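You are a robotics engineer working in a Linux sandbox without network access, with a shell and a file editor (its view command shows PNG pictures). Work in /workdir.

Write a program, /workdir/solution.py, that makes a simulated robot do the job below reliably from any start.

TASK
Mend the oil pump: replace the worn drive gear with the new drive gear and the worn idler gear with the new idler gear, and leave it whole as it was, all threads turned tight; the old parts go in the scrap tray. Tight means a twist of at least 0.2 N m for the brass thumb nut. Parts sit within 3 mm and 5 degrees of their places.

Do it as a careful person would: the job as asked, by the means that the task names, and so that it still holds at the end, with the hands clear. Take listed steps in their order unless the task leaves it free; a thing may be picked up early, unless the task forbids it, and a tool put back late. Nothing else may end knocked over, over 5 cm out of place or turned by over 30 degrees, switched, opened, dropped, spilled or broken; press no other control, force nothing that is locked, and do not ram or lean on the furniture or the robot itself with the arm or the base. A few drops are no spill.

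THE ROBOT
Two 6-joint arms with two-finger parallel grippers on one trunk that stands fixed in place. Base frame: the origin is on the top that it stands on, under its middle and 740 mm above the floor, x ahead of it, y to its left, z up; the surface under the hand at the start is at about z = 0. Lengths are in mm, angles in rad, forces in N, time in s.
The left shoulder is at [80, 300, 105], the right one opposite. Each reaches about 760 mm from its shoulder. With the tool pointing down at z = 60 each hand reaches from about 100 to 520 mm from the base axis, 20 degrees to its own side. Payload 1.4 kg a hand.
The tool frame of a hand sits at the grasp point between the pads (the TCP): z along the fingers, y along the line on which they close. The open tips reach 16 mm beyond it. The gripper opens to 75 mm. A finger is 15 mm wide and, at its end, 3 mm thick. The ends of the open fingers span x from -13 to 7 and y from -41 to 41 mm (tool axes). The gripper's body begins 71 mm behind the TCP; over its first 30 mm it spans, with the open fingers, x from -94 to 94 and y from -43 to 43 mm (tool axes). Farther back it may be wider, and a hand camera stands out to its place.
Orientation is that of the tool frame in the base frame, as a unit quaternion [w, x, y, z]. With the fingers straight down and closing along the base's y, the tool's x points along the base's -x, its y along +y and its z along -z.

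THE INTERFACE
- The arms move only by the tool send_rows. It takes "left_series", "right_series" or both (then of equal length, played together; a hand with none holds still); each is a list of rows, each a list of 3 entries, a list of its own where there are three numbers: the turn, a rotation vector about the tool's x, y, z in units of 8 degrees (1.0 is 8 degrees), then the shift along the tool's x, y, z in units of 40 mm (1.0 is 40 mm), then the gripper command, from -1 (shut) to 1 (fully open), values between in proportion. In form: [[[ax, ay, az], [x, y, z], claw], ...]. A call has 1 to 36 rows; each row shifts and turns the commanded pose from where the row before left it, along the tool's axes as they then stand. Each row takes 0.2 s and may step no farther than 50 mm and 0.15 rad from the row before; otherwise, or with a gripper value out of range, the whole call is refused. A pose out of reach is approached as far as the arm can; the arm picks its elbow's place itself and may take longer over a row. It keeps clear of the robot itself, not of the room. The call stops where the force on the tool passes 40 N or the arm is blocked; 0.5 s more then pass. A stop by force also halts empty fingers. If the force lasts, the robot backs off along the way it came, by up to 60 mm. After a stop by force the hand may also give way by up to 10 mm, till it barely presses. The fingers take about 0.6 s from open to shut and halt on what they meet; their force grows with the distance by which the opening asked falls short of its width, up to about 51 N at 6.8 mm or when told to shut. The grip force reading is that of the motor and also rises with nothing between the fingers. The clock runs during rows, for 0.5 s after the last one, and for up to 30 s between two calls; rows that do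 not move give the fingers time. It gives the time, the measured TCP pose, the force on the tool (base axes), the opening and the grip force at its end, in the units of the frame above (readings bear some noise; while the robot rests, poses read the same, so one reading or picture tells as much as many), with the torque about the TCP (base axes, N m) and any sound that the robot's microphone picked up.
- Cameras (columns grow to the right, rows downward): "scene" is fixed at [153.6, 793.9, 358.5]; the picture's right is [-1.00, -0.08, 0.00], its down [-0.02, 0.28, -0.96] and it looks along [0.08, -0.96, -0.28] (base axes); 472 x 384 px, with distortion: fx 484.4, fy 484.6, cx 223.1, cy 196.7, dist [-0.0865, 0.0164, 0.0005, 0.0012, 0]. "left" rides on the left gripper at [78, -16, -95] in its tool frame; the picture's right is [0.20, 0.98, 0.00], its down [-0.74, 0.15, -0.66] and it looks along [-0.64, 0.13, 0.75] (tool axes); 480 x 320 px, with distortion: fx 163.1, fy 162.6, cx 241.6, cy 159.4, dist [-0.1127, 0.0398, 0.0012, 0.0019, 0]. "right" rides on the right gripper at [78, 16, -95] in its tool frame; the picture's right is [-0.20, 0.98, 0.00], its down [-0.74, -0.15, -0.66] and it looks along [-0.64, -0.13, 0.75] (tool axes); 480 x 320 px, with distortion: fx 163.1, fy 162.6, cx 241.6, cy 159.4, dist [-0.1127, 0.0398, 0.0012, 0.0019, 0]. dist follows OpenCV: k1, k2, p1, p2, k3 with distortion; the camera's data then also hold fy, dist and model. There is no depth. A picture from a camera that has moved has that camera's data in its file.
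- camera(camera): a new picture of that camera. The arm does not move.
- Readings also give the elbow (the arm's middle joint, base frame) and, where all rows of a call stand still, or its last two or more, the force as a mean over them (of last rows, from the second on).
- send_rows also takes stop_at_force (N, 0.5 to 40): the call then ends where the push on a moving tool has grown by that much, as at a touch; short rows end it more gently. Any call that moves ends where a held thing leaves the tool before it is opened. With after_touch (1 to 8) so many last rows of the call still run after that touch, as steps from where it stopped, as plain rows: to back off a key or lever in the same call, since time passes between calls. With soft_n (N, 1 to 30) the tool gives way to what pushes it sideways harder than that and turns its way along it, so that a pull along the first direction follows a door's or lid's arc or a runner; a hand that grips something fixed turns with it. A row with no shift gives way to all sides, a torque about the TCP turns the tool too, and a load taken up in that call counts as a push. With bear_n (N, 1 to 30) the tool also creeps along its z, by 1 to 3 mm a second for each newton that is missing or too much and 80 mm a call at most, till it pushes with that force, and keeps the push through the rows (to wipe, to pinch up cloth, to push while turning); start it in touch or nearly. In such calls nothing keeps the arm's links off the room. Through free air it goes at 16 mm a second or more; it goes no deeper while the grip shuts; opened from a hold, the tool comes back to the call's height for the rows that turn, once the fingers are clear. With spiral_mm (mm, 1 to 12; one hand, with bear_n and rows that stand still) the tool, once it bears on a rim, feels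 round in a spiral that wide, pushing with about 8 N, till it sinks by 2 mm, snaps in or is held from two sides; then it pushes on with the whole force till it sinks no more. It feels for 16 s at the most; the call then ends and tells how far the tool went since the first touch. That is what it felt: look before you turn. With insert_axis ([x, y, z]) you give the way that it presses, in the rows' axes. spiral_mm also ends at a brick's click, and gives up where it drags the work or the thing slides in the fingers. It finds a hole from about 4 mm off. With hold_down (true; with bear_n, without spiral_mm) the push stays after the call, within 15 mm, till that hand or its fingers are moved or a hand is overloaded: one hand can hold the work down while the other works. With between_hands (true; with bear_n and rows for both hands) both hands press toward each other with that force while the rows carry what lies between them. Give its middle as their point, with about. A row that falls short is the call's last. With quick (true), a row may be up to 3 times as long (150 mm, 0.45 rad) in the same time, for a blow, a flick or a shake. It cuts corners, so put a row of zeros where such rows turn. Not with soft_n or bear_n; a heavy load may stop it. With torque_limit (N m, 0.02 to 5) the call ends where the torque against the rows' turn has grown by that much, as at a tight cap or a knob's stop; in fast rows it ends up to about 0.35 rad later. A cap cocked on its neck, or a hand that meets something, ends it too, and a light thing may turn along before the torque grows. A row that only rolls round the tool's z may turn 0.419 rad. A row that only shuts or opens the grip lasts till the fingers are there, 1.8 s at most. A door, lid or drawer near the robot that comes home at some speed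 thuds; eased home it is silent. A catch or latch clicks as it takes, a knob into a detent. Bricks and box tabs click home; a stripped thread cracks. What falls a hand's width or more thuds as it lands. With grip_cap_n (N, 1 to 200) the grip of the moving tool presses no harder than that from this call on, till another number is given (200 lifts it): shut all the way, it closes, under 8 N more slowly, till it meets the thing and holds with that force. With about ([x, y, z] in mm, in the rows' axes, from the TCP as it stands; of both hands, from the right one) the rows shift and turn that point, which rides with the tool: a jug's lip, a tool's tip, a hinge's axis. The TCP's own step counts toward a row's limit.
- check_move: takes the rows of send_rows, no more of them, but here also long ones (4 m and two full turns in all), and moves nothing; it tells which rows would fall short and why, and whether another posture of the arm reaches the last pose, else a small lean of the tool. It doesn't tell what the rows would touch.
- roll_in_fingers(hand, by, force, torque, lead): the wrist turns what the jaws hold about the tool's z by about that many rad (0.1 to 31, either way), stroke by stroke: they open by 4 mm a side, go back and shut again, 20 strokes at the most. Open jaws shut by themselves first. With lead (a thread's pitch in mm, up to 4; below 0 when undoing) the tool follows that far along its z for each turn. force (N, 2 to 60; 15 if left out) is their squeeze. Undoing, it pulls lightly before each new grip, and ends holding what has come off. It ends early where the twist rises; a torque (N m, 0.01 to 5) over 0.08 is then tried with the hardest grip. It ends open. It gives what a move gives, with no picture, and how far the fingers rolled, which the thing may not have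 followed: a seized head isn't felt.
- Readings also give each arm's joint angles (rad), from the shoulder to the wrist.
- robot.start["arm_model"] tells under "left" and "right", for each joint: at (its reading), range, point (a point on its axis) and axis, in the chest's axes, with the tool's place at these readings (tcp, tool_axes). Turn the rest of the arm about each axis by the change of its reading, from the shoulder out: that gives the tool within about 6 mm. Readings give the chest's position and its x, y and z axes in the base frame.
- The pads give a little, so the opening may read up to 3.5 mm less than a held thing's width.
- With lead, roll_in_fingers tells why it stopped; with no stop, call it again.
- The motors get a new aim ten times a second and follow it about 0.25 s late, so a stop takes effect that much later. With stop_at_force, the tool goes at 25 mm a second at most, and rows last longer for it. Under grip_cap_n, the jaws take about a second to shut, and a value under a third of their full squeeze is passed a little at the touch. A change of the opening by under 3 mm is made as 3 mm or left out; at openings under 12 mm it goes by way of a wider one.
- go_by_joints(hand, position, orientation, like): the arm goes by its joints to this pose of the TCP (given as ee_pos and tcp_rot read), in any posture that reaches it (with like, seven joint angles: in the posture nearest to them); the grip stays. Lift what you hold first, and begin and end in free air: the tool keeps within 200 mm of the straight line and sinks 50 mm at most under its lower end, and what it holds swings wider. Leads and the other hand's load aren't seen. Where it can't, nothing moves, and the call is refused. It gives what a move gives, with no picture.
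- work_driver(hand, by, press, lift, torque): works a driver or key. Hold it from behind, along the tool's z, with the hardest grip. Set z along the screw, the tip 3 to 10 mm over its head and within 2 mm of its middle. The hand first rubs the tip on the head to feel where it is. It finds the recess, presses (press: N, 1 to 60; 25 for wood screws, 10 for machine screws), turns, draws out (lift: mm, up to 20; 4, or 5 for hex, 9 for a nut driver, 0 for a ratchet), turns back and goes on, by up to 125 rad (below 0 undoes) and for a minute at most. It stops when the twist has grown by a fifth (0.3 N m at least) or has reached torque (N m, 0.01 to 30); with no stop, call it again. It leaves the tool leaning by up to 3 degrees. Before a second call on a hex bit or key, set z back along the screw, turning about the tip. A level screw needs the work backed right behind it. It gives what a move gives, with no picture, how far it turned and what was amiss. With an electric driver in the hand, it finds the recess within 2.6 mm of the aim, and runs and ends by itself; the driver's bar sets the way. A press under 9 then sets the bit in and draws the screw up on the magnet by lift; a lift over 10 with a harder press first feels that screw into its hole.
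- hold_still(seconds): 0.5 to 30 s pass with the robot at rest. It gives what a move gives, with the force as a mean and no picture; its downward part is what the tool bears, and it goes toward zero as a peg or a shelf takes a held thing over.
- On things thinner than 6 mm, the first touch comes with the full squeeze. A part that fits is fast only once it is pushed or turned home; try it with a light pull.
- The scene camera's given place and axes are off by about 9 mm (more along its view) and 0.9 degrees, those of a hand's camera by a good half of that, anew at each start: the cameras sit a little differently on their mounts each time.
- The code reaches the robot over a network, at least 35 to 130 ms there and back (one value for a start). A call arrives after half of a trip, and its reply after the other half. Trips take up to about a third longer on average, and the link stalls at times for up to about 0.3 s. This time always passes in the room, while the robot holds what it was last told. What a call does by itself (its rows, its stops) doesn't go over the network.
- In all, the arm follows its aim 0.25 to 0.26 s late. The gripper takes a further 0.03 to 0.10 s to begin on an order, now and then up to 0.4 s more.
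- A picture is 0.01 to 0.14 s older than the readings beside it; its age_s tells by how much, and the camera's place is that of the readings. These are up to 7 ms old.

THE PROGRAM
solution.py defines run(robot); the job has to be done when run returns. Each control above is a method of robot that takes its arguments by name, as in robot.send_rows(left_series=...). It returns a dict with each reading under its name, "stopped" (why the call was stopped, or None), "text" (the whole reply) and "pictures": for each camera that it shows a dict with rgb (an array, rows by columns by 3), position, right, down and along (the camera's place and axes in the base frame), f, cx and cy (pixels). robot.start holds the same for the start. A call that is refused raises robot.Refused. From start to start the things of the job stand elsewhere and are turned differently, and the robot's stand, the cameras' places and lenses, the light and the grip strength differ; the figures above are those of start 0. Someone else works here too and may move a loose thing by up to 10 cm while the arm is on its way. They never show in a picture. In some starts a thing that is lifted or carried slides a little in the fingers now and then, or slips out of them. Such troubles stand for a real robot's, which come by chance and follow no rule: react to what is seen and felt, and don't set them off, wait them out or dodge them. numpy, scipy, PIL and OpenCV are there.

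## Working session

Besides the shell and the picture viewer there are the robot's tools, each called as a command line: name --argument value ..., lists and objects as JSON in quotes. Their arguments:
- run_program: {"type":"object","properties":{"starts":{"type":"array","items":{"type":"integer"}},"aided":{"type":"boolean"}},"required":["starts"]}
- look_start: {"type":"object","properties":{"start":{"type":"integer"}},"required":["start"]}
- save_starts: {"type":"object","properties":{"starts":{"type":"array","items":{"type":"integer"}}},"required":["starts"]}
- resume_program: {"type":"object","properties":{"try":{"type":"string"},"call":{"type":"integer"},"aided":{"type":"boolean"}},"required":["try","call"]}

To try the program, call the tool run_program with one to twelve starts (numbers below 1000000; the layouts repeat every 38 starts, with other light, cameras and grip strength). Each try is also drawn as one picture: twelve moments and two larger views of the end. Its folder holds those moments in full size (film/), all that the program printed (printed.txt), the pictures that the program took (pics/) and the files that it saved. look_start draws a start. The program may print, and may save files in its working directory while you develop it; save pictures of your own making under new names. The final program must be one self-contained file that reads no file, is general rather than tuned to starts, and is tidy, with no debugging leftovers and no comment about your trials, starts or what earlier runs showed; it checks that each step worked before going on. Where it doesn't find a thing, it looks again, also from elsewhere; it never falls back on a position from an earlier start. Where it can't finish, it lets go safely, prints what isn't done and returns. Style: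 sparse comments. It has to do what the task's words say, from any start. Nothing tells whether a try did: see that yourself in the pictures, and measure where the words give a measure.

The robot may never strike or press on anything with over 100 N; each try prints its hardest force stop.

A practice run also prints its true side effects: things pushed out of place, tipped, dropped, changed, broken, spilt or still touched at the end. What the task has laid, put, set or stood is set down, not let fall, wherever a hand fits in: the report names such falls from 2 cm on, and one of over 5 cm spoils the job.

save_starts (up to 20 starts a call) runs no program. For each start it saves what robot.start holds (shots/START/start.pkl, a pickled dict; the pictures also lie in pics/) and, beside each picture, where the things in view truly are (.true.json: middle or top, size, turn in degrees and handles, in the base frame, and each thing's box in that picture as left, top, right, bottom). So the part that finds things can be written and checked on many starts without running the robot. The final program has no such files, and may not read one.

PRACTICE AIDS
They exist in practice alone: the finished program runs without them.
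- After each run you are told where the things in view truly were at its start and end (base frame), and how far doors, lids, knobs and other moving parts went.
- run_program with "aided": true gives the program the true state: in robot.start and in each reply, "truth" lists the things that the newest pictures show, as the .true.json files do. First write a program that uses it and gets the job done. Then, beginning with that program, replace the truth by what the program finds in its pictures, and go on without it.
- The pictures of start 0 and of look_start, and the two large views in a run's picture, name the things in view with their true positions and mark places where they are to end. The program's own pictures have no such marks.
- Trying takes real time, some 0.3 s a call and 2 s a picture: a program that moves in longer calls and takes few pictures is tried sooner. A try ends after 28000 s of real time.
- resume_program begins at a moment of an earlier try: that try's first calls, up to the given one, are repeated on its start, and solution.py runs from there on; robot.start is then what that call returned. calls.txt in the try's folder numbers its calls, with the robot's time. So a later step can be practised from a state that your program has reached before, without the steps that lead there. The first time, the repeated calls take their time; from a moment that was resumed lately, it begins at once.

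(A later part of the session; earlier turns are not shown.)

```bash
cd /workdir && ls && wc -l src/*.py && cat src/d_arm.py
```

```text
exp
pics
runs
shots
solution.py
src
src_034
start0
tools
view
   111 src/a_geometry.py
   230 src/b_vision.py
   188 src/c_shapes.py
   341 src/d_arm.py
   148 src/e_parts.py
   247 src/f_search.py
   195 src/g_shop.py
   174 src/h_finding.py
   197 src/i_handling.py
   371 src/j_job.py
  2202 total


# ---------------------------------------------------------------- arms

SIDES = ("left", "right")
JOINTS = [0, 1, 3, 4, 5, 6]
DOWN = np.diag([-1.0, 1.0, -1.0])
OPEN = 75.0


def pointing(place, heading, lean=0.0):
    """A tool pose with the fingers down, the camera looking toward heading, the fingers leaning that way."""
    return frame(place, spin(heading) @ rot([0, -lean, 0]) @ DOWN)


class Chain:
    """An arm's joints."""

    def __init__(self, model, chest):
        self.rest, self.limits = np.array(model["at"])[JOINTS], np.array(model["range"])[JOINTS].T
        self.points, self.axes = np.array(model["point"])[JOINTS] + chest, unit(np.array(model["axis"])[JOINTS])
        u, _, v = np.linalg.svd(np.array(model["tool_axes"]).T)
        self.tool = frame(np.add(model["tcp"], chest), u @ v)
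        self.foot = self.points[0] * [1, 1, 0]

    def links(self, q):
        """The tool's pose, and a point on and the direction of each joint's axis."""
        turned, moved, points, axes = np.eye(3), np.zeros(3), np.empty((6, 3)), np.empty((6, 3))
        for i, angle in enumerate(q - self.rest):
            points[i], axes[i] = turned @ self.points[i] + moved, turned @ self.axes[i]
            turned = turned @ rot(self.axes[i] * angle)
            moved = points[i] - turned @ self.points[i]
        return frame(moved, turned) @ self.tool, points, axes

    def pose(self, q):
        return self.links(q)[0]

    def jacobian(self, q):
        pose, points, axes = self.links(q)
        return pose, np.vstack([np.cross(axes, pose[:3, 3] - points).T, axes.T])

    def seed(self, goal):
        wrist = apply(goal, apply(inv(self.tool), self.points[5])) - self.foot
        tool = self.points[5] - self.foot
        q = np.array([self.rest[0], 0.3, 1.4, 1.3, np.pi / 2, 0.0])
        q[0] += self.axes[0, 2] * wrap(np.arctan2(wrist[1], wrist[0]) - np.arctan2(tool[1], tool[0]))
        pose, _, axes = self.links(q)
        q[5] = axes[5, 2] * wrap(np.arctan2(*goal[1::-1, 1]) - np.arctan2(*pose[1::-1, 1]))
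        return q

    def solve(self, goal, q=None, spare=0.005):
        """Joint angles for a pose. At the joints' limits the place is kept and the tool leans."""
        low, high = self.limits[0] + spare, self.limits[1] - spare
        q = (self.seed(goal) if q is None else q).clip(low, high)
        weights = np.array([1, 1, 1, 20, 20, 20.0])
        for _ in range(40):
            pose, jacobian = self.jacobian(q)
            error, jacobian, free = gap(pose, goal) * weights, jacobian * weights[:, None], np.ones(6, bool)
            for _ in range(3):
                part = jacobian * free
                step = np.linalg.solve(part.T @ part + 0.5 * np.eye(6), part.T @ error)
                stuck = ((q <= low) & (step < 0)) | ((q >= high) & (step > 0))
                if not stuck.any():
                    break
                free &= ~stuck
            size = np.abs(step).max()
            q = (q + step * min(1, 0.3 / max(size, 1e-9))).clip(low, high)
            if size < 1e-4:
                break
        return q


class Shot(Picture):
    """A hand camera's picture. Its pose follows what is known of the arm."""

    def taken(self, arm):
        self.arm, self.q, self.width = arm, arm.q, arm.width
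        return self.refresh()

    def refresh(self):
        self.tool = self.arm.pose_at(self.q)
        self.pose = self.tool @ self.arm.mount
        self.hand = [(Finger, self.tool @ at) for at in Finger.poses(self.width)]
        return self


class Arm:
    """Moves one arm by true poses: it allows for the readings' errors and leads the joints over their friction."""

    DRAG = np.array([9, 4, 19, 27, 23, 21]) * 1e-3
    DRAG_BY_REACH = np.array([0, 7e-5, 0, 0, 0, 0])
    STIFFNESS = 85e3

    def __init__(self, robot, side):
        self.robot, self.side = robot, side
        self.chain = Chain(robot.start["arm_model"][side], np.array(robot.start["chest position"]))
        self.errors = np.zeros(6)
        self.tool_error = np.eye(4)
        self.trim, self.load = np.zeros((2, 6)), 0.0
        self.opening = OPEN
        self.q = self.chain.rest
        self.note(robot.start)
        self.aim = self.origin = self.chain.pose(self.q)
        self.goal = self.q
        self.given_mount = inv(self.aim) @ Picture(robot.start["pictures"][side]).pose
        self.mount = self.given_mount

    def note(self, reply):
        self.reply = reply
        w, x, y, z = reply[self.side + "_tcp_rot"]
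        read = frame(reply[self.side + "_ee_pos"], Rotation.from_quat([x, y, z, w]).as_matrix())
        angles = np.array(reply[self.side + "_joint angles"])[JOINTS]
        self.q = (self.chain.solve(read, angles, -0.1) + angles) / 2
        self.width, self.force = reply[self.side + "_width"], np.array(reply[self.side + "_force"])
        self.twist = reply[self.side + "_torque"][2]
        return reply

    def pose_at(self, q):
        return self.chain.pose(q + self.errors) @ self.tool_error

    @property
    def pose(self):
        return self.pose_at(self.q)

    def solve(self, goal, q=None, spare=0.03):
        """Joint readings for a true pose."""
        q = self.chain.solve(goal @ inv(self.tool_error), None if q is None else q + self.errors, -0.1)
        for _ in range(2):
            read = self.chain.pose(q - self.errors)
            read[:3, 3] += goal[:3, 3] - self.pose_at(q - self.errors)[:3, 3]
            q = self.chain.solve(read, q - self.errors, spare) + self.errors
        return q - self.errors

    def reach(self, points):
        return norm((points - self.chain.foot)[..., :2], axis=-1)

    def bearing(self, point):
        return np.arctan2(*(point - self.chain.foot)[1::-1])

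    def sweep(self, start, end, step):
        """Joint readings along a straight line of the joints."""
        distance = norm(gap(self.chain.pose(start), self.chain.pose(end))[:3])
        count = int(max(1.1 * distance / step, np.abs(end - start).max() / min(0.13, step / 120))) + 1
        return list(np.linspace(start, end, count + 1)[1:])

    def line(self, start, end, step):
        """Joint readings along a straight line of the tool."""
        a, b = self.chain.pose(start)[:3, 3], self.chain.pose(end)[:3, 3]
        count = max(1, int(np.ceil(max(norm(b - a) / step, np.abs(end - start).max() / min(0.13, step / 80)))))
        path = []
        for share in np.arange(1, count) / count:
            q = start + share * (end - start)
            path.append(self.chain.solve(frame(a + share * (b - a), self.chain.pose(q)[:3, :3]), q, 0.02))
        return path + [end]

    def send(self, steps, **options):
        """Plays aims (poses) and openings (numbers). False if the robot stopped the call."""
        rows, longest = [], 3 if options.get("quick") else 1
        for aim in steps:
            if np.isscalar(aim):
                self.opening, aim = aim, self.aim
            step = gap(self.aim, aim)
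            count = int(max(norm(step[:3]) / 49, norm(step[3:]) / 0.147) / longest) + 1
            for _ in range(count):
                shift, turn = step.reshape(2, 3) @ self.aim[:3, :3] / count
                rows.append([(turn / rad(8)).round(6).tolist(), (shift / 40).round(6).tolist(),
                             2 * self.opening / OPEN - 1])
                self.aim = nudged(self.aim, step / count)
        for first in range(0, len(rows), 36):
            self.note(self.robot.send_rows(**{self.side + "_series": rows[first:first + 36]}, **options))
            if self.reply["stopped"] or "out of reach" in self.reply["text"]:
                reply, self.aim = self.reply, self.chain.pose(self.q)
                self.relax()
                self.reply = reply
                return False
        return True

    def aim_for(self, q, way=np.zeros(6)):
        """The aim that brings joints moving that way to rest at q."""
        lever = self.chain.jacobian(q)[1][2]
        lead = way * (self.DRAG + self.DRAG_BY_REACH * np.abs(lever)) + lever * self.load / self.STIFFNESS
        lead += np.select([way < 0, way > 0], self.trim, self.trim.mean(0))
        return self.chain.pose((q + lead).clip(self.chain.limits[0] + 0.004, self.chain.limits[1] - 0.004))

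    def follow(self, path, learn=False, ease=True, **options):
        """Plays joint readings and openings, then eases the aim to where no joint creeps."""
        begin, at, way, steps = self.q, self.q, np.zeros(6), []
        for q in path:
            if np.isscalar(q):
                steps.append(q)
                continue
            moving = np.abs(q - at) > 0.0012
            way, at, self.goal = np.where(moving, np.sign(q - at), way), np.where(moving, q, at), q
            steps.append(self.aim_for(at, way))
        if ease:
            steps += [steps[-1], self.aim_for(self.goal)]
        done = self.send(steps, **options)
        if done and learn:
            far = np.abs(self.q - begin) > 0.02
            self.trim += 0.15 * (self.goal - self.q).clip(-0.006, 0.006) * np.array([way < 0, way > 0]) * far
        return done

    def through(self, poses, step, start=None):
        """Joint readings along straight lines through true poses."""
        path = [self.q if start is None else start]
        for pose in poses:
            near = norm(gap(self.pose_at(path[-1]), pose)[3:]) < 0.8
            path += self.line(path[-1], self.solve(pose, path[-1] if near else None), step)
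        return path[1:]

    def move(self, goal, step=40.0, **options):
        return self.follow(self.through([goal], step), learn=True, **options)

    def press(self, poses, step=2.0, **options):
        """Moves through poses that may lie beyond what the tool touches."""
        return self.follow(self.through(poses, step), ease=False, **options)

    def settle(self, goal, within, point=(0, 0, 0), rise=6.0):
        """Comes down to a pose until a point of the tool is close. Returns the shift that the goal needed."""
        shift = np.zeros(3)
        for attempt in range(5):
            if attempt:
                shift -= 0.7 * miss.clip(-4, 4)
                self.move(shifted(goal, shift + rise * UP), 8)
            self.move(shifted(goal, shift), 5)
            miss = apply(self.pose, point) - apply(goal, point)
            if norm(miss * [1, 1, 0.5]) < within:
                break
        return shift

    def relax(self):
        """Sets the aim anew to where the arm is."""
        for aim in (self.aim_for(self.q), self.chain.pose(self.q)):
            x, y, z, w = Rotation.from_matrix(aim[:3, :3]).as_quat()
            try:
                self.note(self.robot.go_by_joints(hand=self.side, position=aim[:3, 3].tolist(), orientation=[w, x, y, z],
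                                                  like=list(self.reply[self.side + "_joint angles"])))
            except self.robot.Refused:
                continue
            self.aim = aim
            return

    def grip(self, opening, **options):
        return self.send([opening], **options)

    def look(self):
        shot = Shot(self.robot.camera(camera=self.side)["pictures"][self.side])
        self.q = self.chain.solve(shot.pose @ inv(self.given_mount), self.q, -0.1)
        return shot.taken(self)

    def links(self, q, count=6):
        """Balls (centre, radius) round the arm from its foot up to a joint."""
        joints = self.chain.links(q + self.errors)[1][:count]
        return np.vstack([beads(a, b, 45, 45) for a, b in zip([self.chain.foot, *joints], joints)])

    def find_mount(self, openings=(OPEN, 45.0, 20.0)):
        """Finds where the camera truly sits from the fingers in its picture."""
        pictures = []
        for opening in openings:
            self.grip(opening)
            pictures.append((self.look(), self.width))
            pictures[-1][0].pose = self.given_mount
        steps = np.arange(-18, 18.1, 1.5)
        shifts, score = np.array(list(itertools.product(steps, repeat=3))), 0
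        for picture, width in pictures:
            edges = Finger.outline(width, picture.eye)[::4]
            normals, pixels = edges.in_picture(picture)[1], picture.project(edges.points + shifts[:, None])
            light = np.ascontiguousarray(picture.maps[..., 0])
            rise = picture.read(pixels + 2 * normals, light) - picture.read(pixels - 2 * normals, light)
            score += rise.clip(-0.2, 0.4).mean(1)
        views = [(p, lambda pose, p=p, w=w: Finger.outline(w, apply(inv(pose), p.eye))) for p, w in pictures]
        fit = fit_edges(frame(shifts[score.argmax()]), views, spread_of(6, 0.5))
        self.mount = inv(fit.pose) @ self.given_mount
        return fit.support


class Survey:
    """A Kalman filter for the pump's place and both arms' reading errors, fed by fits of the pump.

    Each arm has lasting joint errors, a tool error, and joint errors that hold only near one posture.
    """

    LOCAL = np.array([2.5, 2, 2, 2.5, 2.5, 2.5]) * 1e-3

    def __init__(self, arms, pump, doubt=25.0):
        self.arms = arms
        self.first = {arm: 3 + 18 * i for i, arm in enumerate(arms)}
        self.postures = {arm: arm.q for arm in arms}
        self.state = np.r_[pump[:2, 3], yaw_of(pump), np.zeros(36)]
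        one = np.r_[np.full(6, 0.025), 1.0, 1.0, 1.5, 0.005, 0.01, 0.005, self.LOCAL]
        self.spread = np.diag(np.r_[doubt, doubt, doubt / 200, one, one] ** 2)

    @property
    def pose(self):
        return upright([*self.state[:2], 0], self.state[2])

    def publish(self):
        for arm, i in self.first.items():
            arm.errors = self.state[i:i + 6] + self.state[i + 12:i + 18]
            arm.tool_error = nudged(np.eye(4), self.state[i + 6:i + 12])

    def age(self, arm, q):
        keep = np.exp(-0.02 - norm(q - self.postures[arm]) / 0.7)
        self.postures[arm] = q
        local = np.arange(12, 18) + self.first[arm]
        self.state[local] *= keep
        self.spread[local] *= keep
        self.spread[:, local] *= keep
        self.spread[local, local] += (1 - keep ** 2) * self.LOCAL ** 2
        self.publish()

    def slopes(self, shot):
        """How the pump's apparent pose changes with the state."""
        pose, jacobian = shot.arm.chain.jacobian(shot.q + shot.arm.errors)
        carry = -np.eye(6)
        carry[:3, 3:] = cross_matrix(self.pose[:3, 3] - pose[:3, 3])
        slopes, i = np.zeros((6, len(self.state))), self.first[shot.arm]
        slopes[:, i:i + 18] = carry @ np.c_[jacobian, np.kron(np.eye(2), pose[:3, :3]), jacobian]
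        slopes[[0, 1, 5], [0, 1, 2]] = 1
        return slopes

    def sight(self, shot, parts, others=(), least=0.5):
        """Fits the pump in a shot and learns from it. Returns the share of its edges that were found."""
        self.age(shot.arm, shot.q)
        slopes = self.slopes(shot.refresh())
        expected = slopes @ self.spread @ slopes.T
        doubt, view = np.sqrt(expected.diagonal()[:3].max()), view_of(shot, parts, others)
        guess, reaches = self.pose, (5, 4, 3, 2, 1.5, 1.5)
        if doubt > 2.5:
            guess, reaches = slide(guess, view, min(3 * doubt, 45)), (8, 7, 6) + reaches
        fit = fit_edges(guess, [view], 4 * expected + spread_of(2, 0.5), reaches)
        if fit.count < 80:
            return 0.0
        if fit.support > least:
            gain = self.spread @ slopes.T @ inv(expected + inv(fit.information + inv(spread_of(50, 20))))
            self.state += gain @ gap(self.pose, fit.pose)
            self.spread -= gain @ slopes @ self.spread
            self.spread = (self.spread + self.spread.T) / 2
            self.publish()
            shot.refresh()
        return fit.support
```

```bash
cd /workdir && cat src/j_job.py
```

```text
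# ---------------------------------------------------------------- the job

TURNING = BY_RIM._replace(opening=41.0)


class Job(Handling):
    """The steps of the repair, each tried again after a mishap."""

    TRIES = 8

    def __init__(self, robot):
        super().__init__(robot)
        self.nuts = [Thing("thumb nut", "nut", yellow, frame([0, y, NUT_SEAT])) for y in STUDS]
        self.cover = Thing("cover", "cover", grey, frame([0, 0, DECK]))
        self.worn, self.new = ([Thing(f"{state} {kind} gear", kind, hue, frame([0, y, GEAR_SEAT]))
                                for kind, y in BORES.items()] for state, hue in (("worn", rusty), ("new", grey)))
        self.things += [*self.nuts, self.cover, *self.worn, *self.new]

    def steps(self):
        return ([("find the pump, the tray and the new gears", self.take_stock, None)]
                + [("unscrew a thumb nut", self.unscrew, nut) for nut in self.nuts]
                + [("take the cover off", self.uncover, self.cover)]
                + [(f"scrap the {gear.name}", self.scrap, gear) for gear in self.worn]
                + [(f"fit the {gear.name}", self.fit_gear, gear) for gear in self.new]
                + [("put the cover on", self.fit_cover, self.cover)]
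                + [("screw a thumb nut tight", self.screw_on, nut) for nut in self.nuts]
                + [("see that the pump is whole", self.inspect, None)])

    def work(self):
        steps = self.steps()
        while steps and self.attempt(*steps[0]):
            steps.pop(0)
        self.attempt("clear the hands", self.withdraw, None)
        print("Not done: " + "; ".join(step[0] for step in steps) if steps else "The pump is mended.")

    def attempt(self, title, step, thing):
        for again in range(self.TRIES):
            try:
                if again:
                    self.recover()
                step(thing)
                return True
            except (Trouble, self.robot.Refused) as trouble:
                print(f"Trying to {title}: {trouble}")
                if isinstance(trouble, Missing):
                    break
        return False

    def recover(self):
        """Frees the working hand: it sets down what it holds, and rises."""
        arm = self.active
        if arm and self.held_by(arm):
            self.park(arm)
        elif arm:
            arm.grip(min(max(arm.width + 14, arm.opening), OPEN))
            arm.move(shifted(arm.pose, max(130 - arm.pose[2, 3], 0) * UP), 10)

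    def withdraw(self, _):
        self.recover()
        if self.active:
            self.cross(self.active, self.home(self.active))

    def inspect(self, _):
        self.check_down([self.cover, *self.nuts], self.look_at(self.survey.pose[:3, 3] + DECK * UP, 3, 170))

    def check_down(self, things, shots):
        """Goes on only if the shots show these things down in their places in the pump."""
        for shot in shots:
            self.sight_pump(shot, *things)
        for thing in things:
            fit = fit_edges(thing.pose, [view_of(shot, thing.parts, self.shapes(thing)) for shot in shots],
                            spread_of([1, 1, 3], 1.5))
            if fit.support < 0.4 or norm(gap(self.survey.pose @ thing.seat, fit.pose)[:3]) > 2.5:
                thing.set(fit.pose, self.survey)
                raise Trouble(f"the {thing.name} is not down in its place")

    def take_stock(self, _):
        if not self.survey:
            for arm in self.arms:
                self.must(arm, arm.move(pointing([250, arm.chain.foot[1], 160], 0, -0.1)))
            for arm in self.arms:
                self.use(arm)
                if arm.find_mount() < 0.6:
                    print(f"The {arm.side} camera shows its fingers poorly.")
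            shots = self.look_round()
            self.survey = survey_pump(self.arms, shots)
            if not self.survey:
                raise Trouble("cannot find the pump")
            for thing in (*self.nuts, self.cover, *self.worn):
                thing.set(self.survey.pose @ thing.seat, self.survey)
            self.fixtures += [shape for pose in find_leaflet(shots) for shape in placed(LEAFLET, pose)]
            self.plain = (in_all(shots, 2, texture) < 0.45) & (in_all(shots, 2, colour) < 0.5)
            self.busy = blobs(in_all(shots, 15, texture), 14)
            self.search([self.tray], shots)
            self.search(self.new, shots)
        for things in ([self.tray], self.new):
            if any(thing.lost for thing in things):
                self.find(*(thing for thing in things if thing.lost))
        self.sort_gears()

    def sort_gears(self):
        """Swaps the new gears' names if their shafts show that they were mixed up."""
        drive, idler = self.new
        long = [gear.signs[0].max() - gear.signs[1].max() for gear in self.new]
        mixed = long[0] < max(long[1], -0.1) and self.survey not in (drive.anchor, idler.anchor)
        if mixed:
            for key in ("anchor", "local", "lost", "hold"):
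                vars(drive)[key], vars(idler)[key] = vars(idler)[key], vars(drive)[key]
            drive.signs, idler.signs = np.zeros((2, 2, 2))
        return mixed

    def cleared(self, thing):
        """Whether a thing is out of the pump. If it has come to lie on the pump, it is first moved away."""
        for _ in range(4):
            if thing.lost:
                self.find(thing)
            if thing.anchor is self.survey or not self.on_pump(thing):
                return thing.anchor is not self.survey
            self.improve(thing, self.arms)
        raise Trouble(f"cannot get the {thing.name} off the pump")

    # ------------------------------------------------------------ nuts

    def strokes(self, arm, nut):
        """The widest range of headings through which an arm can turn a nut on its stud."""
        seat, shapes = self.survey.pose @ nut.seat, self.shapes(nut)
        headings = arm.bearing(seat[:3, 3]) + np.arange(-2.2, 2.3, 0.2)
        costs = [self.cost(arm, [nut.tool(Grasp(arm, heading, 0, TURNING), seat, z) for z in (1, 16)],
                           TURNING.opening, shapes) for heading in headings]
        runs = [[heading for heading, _ in run] for fine, run in
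                itertools.groupby(zip(headings, costs), lambda pair: pair[1] < 4) if fine]
        run = max(runs, key=len, default=[0.0])
        spare = max(run[-1] - run[0] - 3.6, 0) / 2
        return run[0] + spare, run[-1] - spare

    def arc(self, arm, nut, start, end, rise=0.0, rate=0.35):
        """Joint readings that roll the hand about a nut on its stud, from one heading to another."""
        path = [None]
        for share in np.linspace(0, 1, int(abs(end - start) / rate) + 2)[1:]:
            grasp = Grasp(arm, start + share * (end - start), 0, TURNING)
            path.append(arm.solve(nut.tool(grasp, back=share * rise), path[-1]))
        return path[1:]

    def regrip(self, arm, nut, start, end, closed=0.0):
        path = self.arc(arm, nut, start, end, rate=0.4)
        self.must(arm, arm.follow([TURNING.opening, *path, path[-1], closed], ease=False, quick=True))
        if abs(arm.width - TURNING.width + 0.5) > 3.5:
            raise Trouble("the fingers did not close on the nut")

    def comes_off(self, arm):
        """A light pull on the nut in the fingers."""
        before = arm.pose
        self.must(arm, arm.press([shifted(before, 8 * UP)], 4))
        return arm.pose[2, 3] - before[2, 3] > 2.8

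    def unscrew(self, nut):
        if self.cleared(nut):
            return
        ranges = {arm: self.strokes(arm, nut) for arm in self.arms}
        arm = max(self.arms, key=lambda each: np.ptp(ranges[each]) - each.reach(nut.pose[:3, 3]) / 150)
        low, high = ranges[arm]
        if high - low < 0.7:
            raise Trouble("no room to turn the nut")
        self.close_on(nut, Grasp(arm, (low + high) / 2, 0.0, TURNING))
        start, rise = (low + high) / 2, PITCH / (2 * np.pi)
        while nut.local[2, 3] < NUT_SEAT + 16:
            self.must(arm, arm.follow(self.arc(arm, nut, start, high, (high - start) * rise), quick=True))
            nut.local = shifted(nut.local, (high - start) * rise * UP)
            if nut.local[2, 3] > NUT_SEAT + 5.5 and self.comes_off(arm):
                nut.local = shifted(nut.local, 6 * UP)
                self.lift(arm, nut, 18)
                return self.park(arm)
            start = low
            nut.local[2, 3] = min(nut.local[2, 3], STUD_TOP - 1.5)
            self.regrip(arm, nut, high, low)
        raise Trouble("the nut does not come off")

    def start_nut(self, nut):
        """Sets a nut on its stud and turns it till the thread holds. Returns the arm."""
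        def after(arm, held):
            return 6 - np.ptp(self.strokes(arm, nut)) if np.ptp(self.strokes(arm, nut)) > 1.5 else np.inf

        arm = self.fetch(nut, after, (0.0,))
        low, high = self.strokes(arm, nut)

        def tool(z, heading=high, shift=0):
            yaw = yaw_of(pointing([0, 0, 0], heading) @ nut.local)
            return upright(apply(self.survey.pose, [0, nut.seat[1, 3], z]) + shift, yaw) @ inv(nut.local)

        self.travel(arm, tool(118))
        self.look_over(arm)
        arm.relax()
        for _ in range(4):
            self.must(arm, arm.move(tool(107), 8))
            self.look_over(arm)
            shift = arm.settle(tool(100), 0.7, nut.local[:3, 3])
            self.must(arm, arm.press([tool(91, high, shift)]))
            path = [arm.q]
            for heading in np.linspace(high, low, int((high - low) / 0.14) + 2)[1:]:
                path.append(arm.solve(tool(91.5, heading, shift), path[-1]))
            self.must(arm, arm.follow(path[1:], ease=False))
            if not self.comes_off(arm):
                arm.load = 0.0
                nut.set(self.survey.pose @ frame([0, nut.seat[1, 3], STUD_TOP - 2 - PITCH * (high - low) / 6.3]), self.survey)
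                arm.relax()
                return arm
            self.must(arm, arm.move(tool(107, low), 8))
        raise Trouble("the nut does not take the thread")

    def screw_on(self, nut):
        if nut.lost:
            self.find(nut)
        if nut.anchor is self.survey:
            arm = max(self.arms, key=lambda each: np.ptp(self.strokes(each, nut)))
            low, high = self.strokes(arm, nut)
            self.close_on(nut, Grasp(arm, low, 0.0, TURNING))
        else:
            arm = self.start_nut(nut)
            low, high = self.strokes(arm, nut)
        sink = PITCH * (high - low) / (2 * np.pi)
        for _ in range(int(12 / sink)):
            self.regrip(arm, nut, low, high, TURNING.width - 4.5)  # so light that the pads slip once the nut is down
            self.must(arm, arm.follow(self.arc(arm, nut, high, low, -sink, 0.25), ease=False, quick=True))
            nut.local[2, 3] = max(nut.local[2, 3] - sink, NUT_SEAT)
            if arm.twist > 0.2 and self.tighten(arm, nut, low, min(low + 1.5, high)):
                return
        raise Trouble("the nut does not come tight")

    def tighten(self, arm, nut, low, high):
        """Turns a nut on in small steps till the twist is well over what is asked."""
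        self.regrip(arm, nut, low, high)
        twists = []
        for q in self.arc(arm, nut, high, low, rate=0.1):
            self.must(arm, arm.follow([q], ease=False))
            twists.append(arm.twist)
            if twists[-1] > 0.45 or len(twists) > 3 and min(twists[-4:]) > 0.33:
                arm.grip(TURNING.opening)
                self.must(arm, arm.move(shifted(arm.pose, 25 * UP), 8))
                nut.local = nut.seat.copy()
                return True
        return False

    # ------------------------------------------------------------ cover and gears

    def look_over(self, arm):
        self.sight_held(self.sight_pump(arm.look()))

    def over_seat(self, thing):
        """A held thing's pose from its seat."""
        return inv(self.survey.pose @ thing.seat) @ thing.pose

    def seated(self, thing):
        """Whether a thing is in its place in the pump. Looks for it if it is lost."""
        if thing.lost:
            self.find(thing)
        return thing.anchor is self.survey and norm(self.over_seat(thing)[:3, 3]) < 2.5

    def uncover(self, cover):
        if not self.cleared(cover):
            self.park(self.fetch(cover, lambda arm, held: self.placing(cover, arm, held, 0.0, [arm])[0]))

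    def scrap(self, gear):
        def placing(arm, held):
            options, shapes = [], self.shapes(gear)
            axes = turned_to(held, 0.0 if tilt_of(DOWN @ held[:3, :3]) < 0.5 else np.pi / 2)
            heading = np.arctan2(*(axes @ held[:3, :3].T)[1::-1, 1]) - np.pi / 2
            for x, y, turn in itertools.product((-30, 30), (-18, 18), (-0.8, 0, 0.8)):
                place = apply(self.tray.pose, [x, y, 4])
                pose = gear.resting(place, spin(arm.bearing(place) + turn - heading) @ axes)
                room = clearance(carried(pose, gear.dots),
                                 [shape for other in self.worn if other.anchor is self.tray for shape in other.shapes])
                wall = (np.abs(apply(inv(self.tray.pose) @ pose, gear.cloud)[:, :2]) - (62, 52)).max()
                cost = self.cost(arm, [pose @ inv(held)], 54 if axes[2, 2] < 0.9 else 35, shapes)
                options.append((cost + (40 - room) / 5 + max(wall, 0), pose))
            return cheapest(options)

        if self.tray.lost:
            self.find(self.tray)
        if gear.lost:
            self.find(gear)
        if gear.anchor is not self.tray:
            arm = self.fetch(gear, lambda arm, held: placing(arm, held)[0], any_way_up=True)
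            pose = placing(arm, gear.local)[1]
            if pose is not None:
                self.travel(arm, shifted(pose @ inv(gear.local), 80 * UP))
                self.sight(arm, self.tray, 10)
            self.put(arm, placing(arm, gear.local)[1], self.tray)

    def fit_gear(self, gear):
        """Puts a gear in tipped, so that one side of the pocket's rim guides it, with its teeth in the other's gaps."""
        out = np.array([0, np.sign(gear.seat[1, 3]), 0])
        mates = [yaw_of(other.local) for other in self.new if other.anchor is self.survey and other is not gear]
        phase = TOOTH / 2 - sum(mates)

        def tool(held, yaw, z, aside=0.0, tip=0.0):
            face = frame([0, gear.seat[1, 3], DECK + z] + aside * out, rot(np.cross(UP, out) * tip) @ spin(yaw))
            return self.survey.pose @ face @ frame(-STUB * UP) @ inv(held)

        def best_yaw(arm, held):
            ways = [(yaw, [tool(held, yaw, 6, -4, 0.105), tool(held, yaw, -10), tool(held, yaw, -20)])
                    for yaw in phase + TOOTH * np.arange(10)]
            return min((self.cost(arm, way, BY_SHAFT.opening, self.shapes(gear)), yaw) for yaw, way in ways)

        if self.seated(gear):
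            return
        arm = self.fetch(gear, lambda arm, held: best_yaw(arm, held)[0])
        if self.sort_gears():
            raise Trouble("this is the other gear")
        yaw, shift = best_yaw(arm, gear.local)[1], np.zeros(3)

        def at(*place):
            return shifted(tool(gear.local, yaw + twist, *place), shift)

        twist = 0.0
        self.travel(arm, at(55))
        self.look_over(arm)
        self.must(arm, arm.move(at(25), 10))
        arm.relax()
        self.look_over(arm)
        for twist in (0.0, 0.0, 0.08, -0.08, 0.16, -0.16, 0.3):
            shift = np.zeros(3)
            self.must(arm, arm.move(at(14, -4, 0.105), 6))
            self.look_over(arm)
            shift = arm.settle(at(6, -4, 0.105), 1.2, apply(gear.local, STUB * UP)) * [1, 1, 0.5]
            self.must(arm, arm.press([at(-2.5, -4, 0.105)]))
            self.must(arm, arm.press([at(-3.5, 4, 0.105)], 1.5))
            self.must(arm, arm.press([at(-10, 1.5)], 1.5))
            if self.over_seat(gear)[2, 3] < 20:
                self.must(arm, arm.press([at(-31)], 3))
            arm.relax()
            if self.over_seat(gear)[2, 3] < 3:
                self.look_over(arm)
                turned = yaw_of(self.over_seat(gear))
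                self.let_go(arm, self.survey, 30)
                gear.local = gear.seat @ upright([0, 0, 0], turned)
                return
            self.must(arm, arm.move(at(8), 4))
        raise Trouble(f"the {gear.name} does not go in")

    def fit_cover(self, cover):
        def tool(held, z):
            return self.survey.pose @ frame(z * UP) @ inv(held)

        def after(arm, held):
            return self.cost(arm, [tool(held, z) for z in (DECK + 3, 108)], OPEN, self.shapes(cover))

        if self.seated(cover):
            return
        arm = self.fetch(cover, after)
        self.travel(arm, tool(cover.local, 125))
        self.look_over(arm)
        arm.relax()
        for _ in range(6):
            self.must(arm, arm.move(tool(cover.local, 113), 5))
            self.look_over(arm)
            shift = arm.settle(tool(cover.local, 106), 0.7, cover.local[:3, 3])
            self.must(arm, arm.press([shifted(tool(cover.local, 90), shift)]))
            if self.over_seat(cover)[2, 3] < 25:
                self.must(arm, arm.press([shifted(tool(cover.local, DECK - 6), shift)], 3))
            arm.relax()
            if self.over_seat(cover)[2, 3] < 8:  # the fingertips may reach the housing first
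                self.let_go(arm, self.survey, 45)
                cover.local = cover.seat.copy()
                return self.check_down([cover], [arm.look()])
        raise Trouble("the cover does not go on")


def run(robot):
    Job(robot).work()
```

```bash
cd /workdir && cat src/g_shop.py src/h_finding.py
```

```text
# ---------------------------------------------------------------- the workplace, and moving about in it

VANTAGES = [(215, 305, -60), (230, 300, 0), (230, 245, 55), (230, 170, 100), (190, 110, 150), (260, 90, 25)]


class Workplace:
    """Knows where things are, and takes the hands from place to place without touching them."""

    def __init__(self, robot):
        self.robot = robot
        self.arms = [Arm(robot, side) for side in SIDES]
        self.survey, self.fixtures = None, list(POLE)
        self.plain = self.busy = None
        self.tray = Thing("scrap tray", "tray", red)
        self.things, self.active = [self.tray], None

    def held_by(self, arm):
        return next((thing for thing in self.things if thing.anchor is arm), None)

    def shapes(self, *but):
        """Everything that is known, as (shape, pose)."""
        loose = [shape for thing in self.things if thing not in but and not thing.lost for shape in thing.shapes]
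        return self.fixtures + loose + (placed(PUMP, self.survey.pose) if self.survey and "pump" not in but else [])

    def other(self, arm):
        return self.arms[1 - self.arms.index(arm)]

    def room(self, arm, q, balls, shapes):
        """The least distance from balls that ride on the tool to shapes, the bench and the robot itself."""
        true, read = carried(arm.pose_at(q), balls), carried(arm.chain.pose(q), balls)
        least = min((true[:, 2] - true[:, 3]).min(), clearance(true, shapes))
        other = self.other(arm)
        for body, near in ((arm.links(q - arm.errors, 3) + [0, 0, 0, 14], read[balls[:, 3] < 40]),
                           (np.vstack([other.links(self.home(other)) + [0, 0, 0, 25], MAST]), read[balls[:, 3] > 4])):
            least = min(least, (cdist(near[:, :3], body[:, :3]) - near[:, 3:] - body[:, 3]).min())
        return least

    def cost(self, arm, poses, opening, shapes):
        """How awkward tool poses are for an arm; endless where it can't take them or would touch something."""
        costs, q = [], None
        for pose in poses:
            q = arm.solve(pose, q)
            miss = gap(arm.pose_at(q), pose)
            if norm(miss[:3]) > 1.5 or norm(miss[3:]) > 0.015 or arm.reach(pose[:3, 3]) < 130:
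                return np.inf
            room = self.room(arm, q, hand_balls(opening), shapes)
            if room < 1:
                return np.inf
            spare = np.abs(q - arm.chain.limits).min()
            costs.append(12 / (room + 3) + 0.04 / spare + 0.1 * q[5] ** 2 + (arm.reach(pose[:3, 3]) / 400) ** 2)
        return np.mean(costs)

    @lru_cache
    def home(self, arm):
        outward = np.sign(arm.chain.foot[1]) * rad(45)
        return arm.solve(pointing(arm.chain.foot + spin(outward) @ [180, 0, 170], outward))

    def use(self, arm):
        """Sends the other arm out of this one's way."""
        if self.active is not None and self.active is not arm:
            self.cross(self.active, self.home(self.active))
        self.active = arm

    def travel(self, arm, goal):
        end = arm.solve(goal)
        if norm(gap(arm.pose_at(end), goal) / np.repeat([25, 0.6], 3)) > 1:
            raise Trouble(f"out of the {arm.side} arm's reach")
        self.use(arm)
        self.cross(arm, end)

    def cross(self, arm, end):
        """Goes up, across and down to joint readings, high enough to clear things that may have been moved."""
        held = self.held_by(arm)
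        balls, shapes = hand_balls(round(arm.width)), self.shapes(held)
        if held:
            balls = np.vstack([balls, carried(held.local, held.dots)])

        def shunted(q, floor, reach):
            if reach is None:
                return np.r_[self.home(arm)[:5], q[5]]
            pose = arm.pose_at(q)
            out = (pose[:3, 3] - arm.chain.foot) * [1, 1, 0]
            by = UP * max(floor - carried(pose, balls)[:, 2].min(), 0) - unit(out) * max(norm(out) - reach, 0)
            return arm.solve(shifted(pose, by), q)

        def route(floor, reach):
            corners = [shunted(arm.q, floor, np.inf), shunted(arm.q, floor, reach),
                       shunted(end, floor, reach), shunted(end, floor, np.inf)]
            path = [q for a, b in zip(corners, corners[1:]) for q in arm.sweep(a, b, 15)]
            return min(self.room(arm, q, balls, shapes) for q in path), corners

        step = gap(arm.pose, arm.pose_at(end))
        floors = ([0] if norm(step[:2]) < 30 and norm(step[3:]) < 0.3 else []) + [85, 105, 125, 145]
        best = -np.inf, None
        for reach, floor in itertools.product((np.inf, 320, 240, None), floors):
            best = max(best, route(floor, reach), key=by_score)
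            if best[0] > 15:
                break
        room, corners = best
        if room < np.clip(self.room(arm, arm.q, balls, shapes) - 2, -12, 0):
            raise Trouble("no free way for the " + arm.side + " hand")
        path = arm.line(arm.q, corners[0], 25) + corners[:1]
        path += [q for a, b in zip(corners, corners[1:]) if np.abs(a - b).max() > 0.002 for q in arm.sweep(a, b, 40)]
        self.must(arm, arm.follow(path + corners[-1:] + arm.line(corners[-1], end, 25), learn=True))

    def must(self, arm, done):
        """Goes on only if a move was done and what the hand held is still in it."""
        thing, why = self.held_by(arm), arm.reply["stopped"]
        if thing and why:
            arm.grip(0.0)
        if thing and arm.width < thing.hold.width - 6:
            thing.lose()
            arm.load = 0.0
            raise Trouble(f"the {thing.name} slipped out")
        if not done:
            raise Trouble(f"the {arm.side} arm was stopped: {why or 'out of reach'}")

    def shoot(self, arm):
        """A shot that also knows where the robot hides the bench."""
        shot = arm.look()
        balls = [carried(each.pose, hand_balls(round(each.width))) for each in self.arms]
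        shot.free = shot.uncovered(np.vstack(balls + [each.links(each.q) for each in self.arms]))
        return shot

    def look_round(self, aside=0.0):
        """Shots of the whole bench by both hands."""
        shots = []
        for arm in self.arms:
            self.use(arm)
            side = np.sign(arm.chain.foot[1])
            arm.grip(OPEN)
            for x, y, heading in VANTAGES:
                with suppress(Trouble):
                    self.travel(arm, pointing([x, side * y, 160], -side * (rad(heading) - aside), -0.1))
                    shots.append(self.shoot(arm))
        return shots

    def screened(self, points, camera):
        """The share of the points that the pump hides from a camera."""
        return hidden(points, camera[:3, 3], HOUSING, self.survey.pose).mean()

    def look_at(self, point, count, height=110, aside=0.0):
        """Shots from several sides of what rests at a point."""
        options, shapes, height = [], self.shapes(), max(height, point[2] + 80)
        stands = [(-70, 0, -0.1), (-30, 0, 0), (10, 0, 0), (30, 25, 0), (50, 0, 0.25), (110, 15, 0.2), (170, 25, 0.2)]
        for arm, (back, z, lean), turn in itertools.product(self.arms, stands, np.arange(-1.6, 1.7, 0.4)):
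            heading = arm.bearing(point) + turn + aside / 2
            pose = pointing(point * [1, 1, 0] + spin(heading) @ [-back, 0, height + z], heading, lean)
            cost = self.cost(arm, [pose, shifted(pose, -12 * UP)], OPEN, shapes)
            if cost < np.inf:
                camera, round_it = pose @ arm.mount, point + np.c_[disc(16)[::6], np.full(8, 22)]
                sight = camera[:3, 3] - point
                cost += norm(sight) / 60 + 4 * self.screened(round_it, camera) + 6 * max(unit(sight)[2] - 0.8, 0)
                options.append([cost + 0.3 * (arm is not self.active), arm, unit(sight), pose])
        shots = []
        while options and len(shots) < count:
            _, arm, sight, pose = options.pop(np.argmin([option[0] for option in options]))
            with suppress(Trouble):
                self.travel(arm, pose)
                arm.grip(OPEN)
                shots.append(self.shoot(arm))
            for option in options:
                option[0] += 3 * max(1 - norm(option[2] - sight) / 0.6, 0) + 2 * (option[1] is not arm)
        return shots

    def known(self, shapes):
        """The bench's cells under the robot and these shapes."""
        bases = (np.abs(BENCH[..., 0] - 60) < 50) & (np.abs(np.abs(BENCH[..., 1]) - 300) < 115)
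        return bases | footprint(shapes, 5)

    def deck(self):
        """The bench's cells under the pump's housing."""
        return footprint(placed(COVER, self.survey.pose), 6)

    def levels(self):
        """The height of what a thing would rest on at each cell."""
        tray = footprint([] if self.tray.lost else self.tray.shapes)
        covered = any(thing.kind == "cover" and thing.anchor is self.survey for thing in self.things)
        return np.select([self.deck(), footprint(placed(PUMP[:1], self.survey.pose)), tray], [DECK + 14 * covered, 8, 4])

    def on_pump(self, thing):
        """Whether a thing is on the pump's housing or hard by it."""
        return (footprint(thing.shapes, 8) & self.deck()).any()

    def spots(self, thing, arms):
        """Free places on the bench for a thing that suit these arms, best first."""
        space = room_round(~self.plain | self.known(self.shapes(thing)))
        radius = 50 if thing.kind == "cover" else 18
        reach = np.array([arm.reach(BENCH) for arm in arms])
        score = (space - radius).clip(None, 45) - 0.13 * apart(self.survey.pose[:3, 3])
        score -= 0.4 * (np.abs(reach - 260) - 50).clip(0).sum(0) + 0.6 * (130 - BENCH[..., 0]).clip(0)
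        score -= 1000 * (space < min(radius + 12, 40))
        return [BENCH[cell] for cell in peaks(score, 8, 30) if score[cell] > -500], space


# ---------------------------------------------------------------- keeping track of things

SURE = 0.08


class Finding(Workplace):
    """Corrects what is known by looking, and searches for what is lost."""

    def sight_pump(self, shot, *but):
        """Corrects an arm's readings by a shot of the pump."""
        fitted = [thing for thing in self.things if thing.anchor is self.survey and thing.kind not in GEARS
                  and thing not in but]
        parts = PUMP + [shape for thing in fitted for shape in placed(thing.parts, thing.local)]
        self.survey.sight(shot, parts, self.shapes("pump", *fitted))
        return shot

    def sight(self, arm, thing, doubt):
        """Corrects a thing's pose by a look at it."""
        shot = arm.look()
        if thing.anchor is self.survey or self.on_pump(thing):
            self.sight_pump(shot)
        if thing.anchor is self.survey:
            return
        view = view_of(shot, thing.parts, self.shapes(thing))
        if len(view[1](thing.pose)) < 40:
            return
        best = -np.inf, None
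        for turn in np.arange(3 if thing.kind in GEARS else 1) * TOOTH / 3:
            if best[0] < thing.like + 0.15:
                pose = fit_resting(thing.pose @ upright([0, 0, 0], turn), view, doubt).pose
                best = max(best, (likeness(pose, view), pose), key=by_score)
        if best[0] < thing.like:
            self.miss(thing, f"the {thing.name} is not where it was")
        thing.set(best[1], thing.anchor)
        self.check_way_up(thing, shot)

    def check_way_up(self, thing, shot):
        thing.signs += shaft_signs(thing, thing.pose, shot, self.shapes(thing))
        if speak_against(thing.signs, 0.25):
            thing.set(thing.overturned(thing.pose), thing.anchor)
            thing.signs = thing.signs[:, ::-1]
            raise Trouble(f"the {thing.name} is the other way round")

    def sight_held(self, shot):
        """Corrects a held thing's pose in the fingers."""
        thing = self.held_by(shot.arm)
        self.must(shot.arm, True)
        view, axes = view_of(shot, thing.parts, self.shapes(thing)), np.kron(np.eye(2), shot.tool[:3, :3])
        spread = axes @ spread_of([1.2, 0.5, 0.8], [0.5, 1.2, 1.5]) @ axes.T
        pose = fit_edges(thing.pose, [view], spread, (3, 2, 1.5, 1.5)).pose
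        best = likeness(pose, view), pose
        if best[0] < thing.like + 0.3:
            for tip in (0, -0.15, 0.15):
                guess = slide(nudged(thing.pose, axes @ [0, 0, 0, 0, tip, 0]), view, 8)
                pose = fit_edges(guess, [view], axes @ spread_of([2, 0.7, 3], [1, 5, 3]) @ axes.T).pose
                best = max(best, (likeness(pose, view) - 0.08, pose), key=by_score)
        if best[0] > thing.like:
            thing.set(best[1], shot.arm)
        if thing.kind == "nut":
            self.check_way_up(thing, shot)

    def miss(self, thing, why):
        thing.lose()
        raise Trouble(why)

    def find(self, *wanted):
        """Looks for lost things: round where the first was last seen, if anywhere, then all over the bench."""
        last = wanted[0].place * [1, 1, 0] if wanted[0].pose[:3, 3].any() else None
        for aside in (0.0, 0.4, -0.4, 0.2):
            if last is not None and self.was_over_pump(wanted[0]):
                self.search_pump(wanted[0], last)
            if last is not None and wanted[0].lost:
                self.search(wanted, self.look_at(last, 4, 150, aside), last)
            if any(thing.lost for thing in wanted):
                self.search(wanted, self.look_round(aside), last)
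            if not any(thing.lost for thing in wanted):
                return
        raise Missing("cannot find the " + " or the ".join(thing.name for thing in wanted if thing.lost))

    def was_over_pump(self, thing):
        return norm((thing.place - self.survey.pose[:3, 3])[:2]) < 130 and thing.place[2] > 45

    def alike(self, thing):
        """The other things, not lost, that look much the same."""
        return [other for other in self.things if other.hue is thing.hue and other is not thing and not other.lost
                and (other.kind in GEARS) == (thing.kind in GEARS)]

    def taken(self, thing):
        """The bench's cells at which there is no need to look for a thing."""
        taken = self.known([shape for shape in self.shapes(self.tray) if shape[0] is not PLATE])
        return taken & ~(self.deck() & self.was_over_pump(thing)) | footprint(
            [shape for other in self.alike(thing) for shape in other.shapes if other.anchor is not self.survey])

    def promise(self, thing, shots):
        """A map of the bench that is high where the shots show something like a thing."""
        radius, weight = {"nut": (12, 1), "cover": (40, 2)}.get(thing.kind, (14, 1))
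        z, housing = self.levels() + thing.middle[2], placed(PUMP[1:], self.survey.pose)
        hue = 1 - in_all(shots, z, colour, housing) if thing.hue is grey else in_all(shots, z, thing.hue, housing)
        share = in_all(shots, z, texture, housing) * hue * ~self.taken(thing)
        return weight * (blobs(share, radius) - 0.7 * blobs(share, 2.8 * radius))

    def search(self, wanted, shots, last=None):
        """Takes a close look at each place where the shots show something like a wanted thing."""
        sought = next(thing for thing in wanted if thing.lost)
        if len(shots) < 2:
            return
        if sought is self.tray:
            return self.search_tray(shots)
        score = self.promise(sought, shots)
        score *= (np.min([arm.reach(BENCH) for arm in self.arms], 0) < 540) & (BENCH[..., 0] > -45)
        rank, finds = score * (1 - 0.5 * footprint(self.fixtures, 28)), []
        if last is not None:
            rank *= (1 - 0.6 * self.busy * ~self.deck()) / (1 + (apart(last) / 150) ** 2)
        for place in sought.misses:
            rank *= np.where(apart(place) < 20, 0.4, 1)
        for cell in peaks(rank, 7, 40):
            missing = [thing for thing in wanted if thing.lost]
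            if missing and score[cell] > 0.1 and not self.taken(missing[0])[cell]:
                sought.misses.append(BENCH[cell])
                finds += self.identify(missing, BENCH[cell] + self.levels()[cell] * UP)
                self.accept(finds, SURE)
        self.accept(finds, 0.0)

    def identify(self, wanted, place):
        """What a close look at a place may show: (likeness to spare, thing, pose, signs of its shaft)."""
        thing, shots, others, finds = wanted[0], self.look_at(place, 3), self.shapes(), []
        if len(shots) < 2:
            return finds
        for shot in shots if norm((place - self.survey.pose[:3, 3])[:2]) < 110 else ():
            self.sight_pump(shot)
        score = self.promise(thing, shots) * (apart(place) < 35)
        cell, = peaks(score, 1, 0)
        rivals = [other.place for other in self.alike(thing) if other.anchor is not self.survey]
        for tilts in thing.tilts if score[cell] > 0.05 else ():
            poses = recognise(thing, BENCH[cell] + self.levels()[cell] * UP, shots, others, tilts, rivals)
            finds += [judge(each, poses, shots, others) for each in wanted]
            if max(row[0] for row in finds) > SURE:
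                break
        return finds

    def accept(self, finds, least):
        for spare, thing, pose, signs in sorted(finds, key=lambda row: -row[0]):
            in_metal = clearance(carried(pose, thing.dots), placed(PUMP[1:], self.survey.pose)) < -7
            if spare > least and thing.lost and not self.mistaken(thing, pose) and not in_metal:
                inside = not self.tray.lost and (
                    np.abs(apply(inv(self.tray.pose) @ pose, thing.middle) - 15 * UP) < (62, 52, 25)).all()
                thing.set(pose, self.tray if inside else None)
                thing.signs, thing.misses = signs, thing.misses[:-1]

    def search_tray(self, shots):
        for pose in slabs(shots, 15, red, 150, 130)[:1]:
            self.tray.set(pose)
            for shot in self.look_at(pose[:3, 3], 1, 135):
                view = view_of(shot, TRAY, self.shapes(self.tray))
                fits = [fit_resting(pose @ upright([0, 0, 0], turn), view, 10) for turn in (0, np.pi / 2)]
                self.tray.set(max(fits, key=lambda fit: fit.support).pose)

    def search_pump(self, thing, near):
        """Looks whether a thing has come to rest in a pocket or on a stud."""
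        middle = (near + self.survey.pose[:3, 3]) / 2 + DECK * UP
        views = [view_of(self.sight_pump(shot), thing.parts, self.shapes()) for shot in self.look_at(middle, 2, 150)]
        best = thing.like + 0.1, None
        for (y, z), yaw in itertools.product(thing.perches, np.arange(4 if thing.kind in GEARS else 1) * TOOTH / 4):
            pose = fit_edges(self.survey.pose @ upright([0, y, z], yaw), views, spread_of([0.7, 0.7, 4], [2, 2, 5])).pose
            if views and not self.mistaken(thing, pose):
                best = max(best, (np.mean([likeness(pose, view) for view in views]), pose), key=by_score)
        if best[1] is not None:
            thing.set(best[1], self.survey)

    def mistaken(self, thing, pose):
        """Whether a known thing that looks much the same is at that pose."""
        return any(norm((other.place - apply(pose, thing.middle)) * [1, 1, 0.8]) < 24 for other in self.alike(thing))
```

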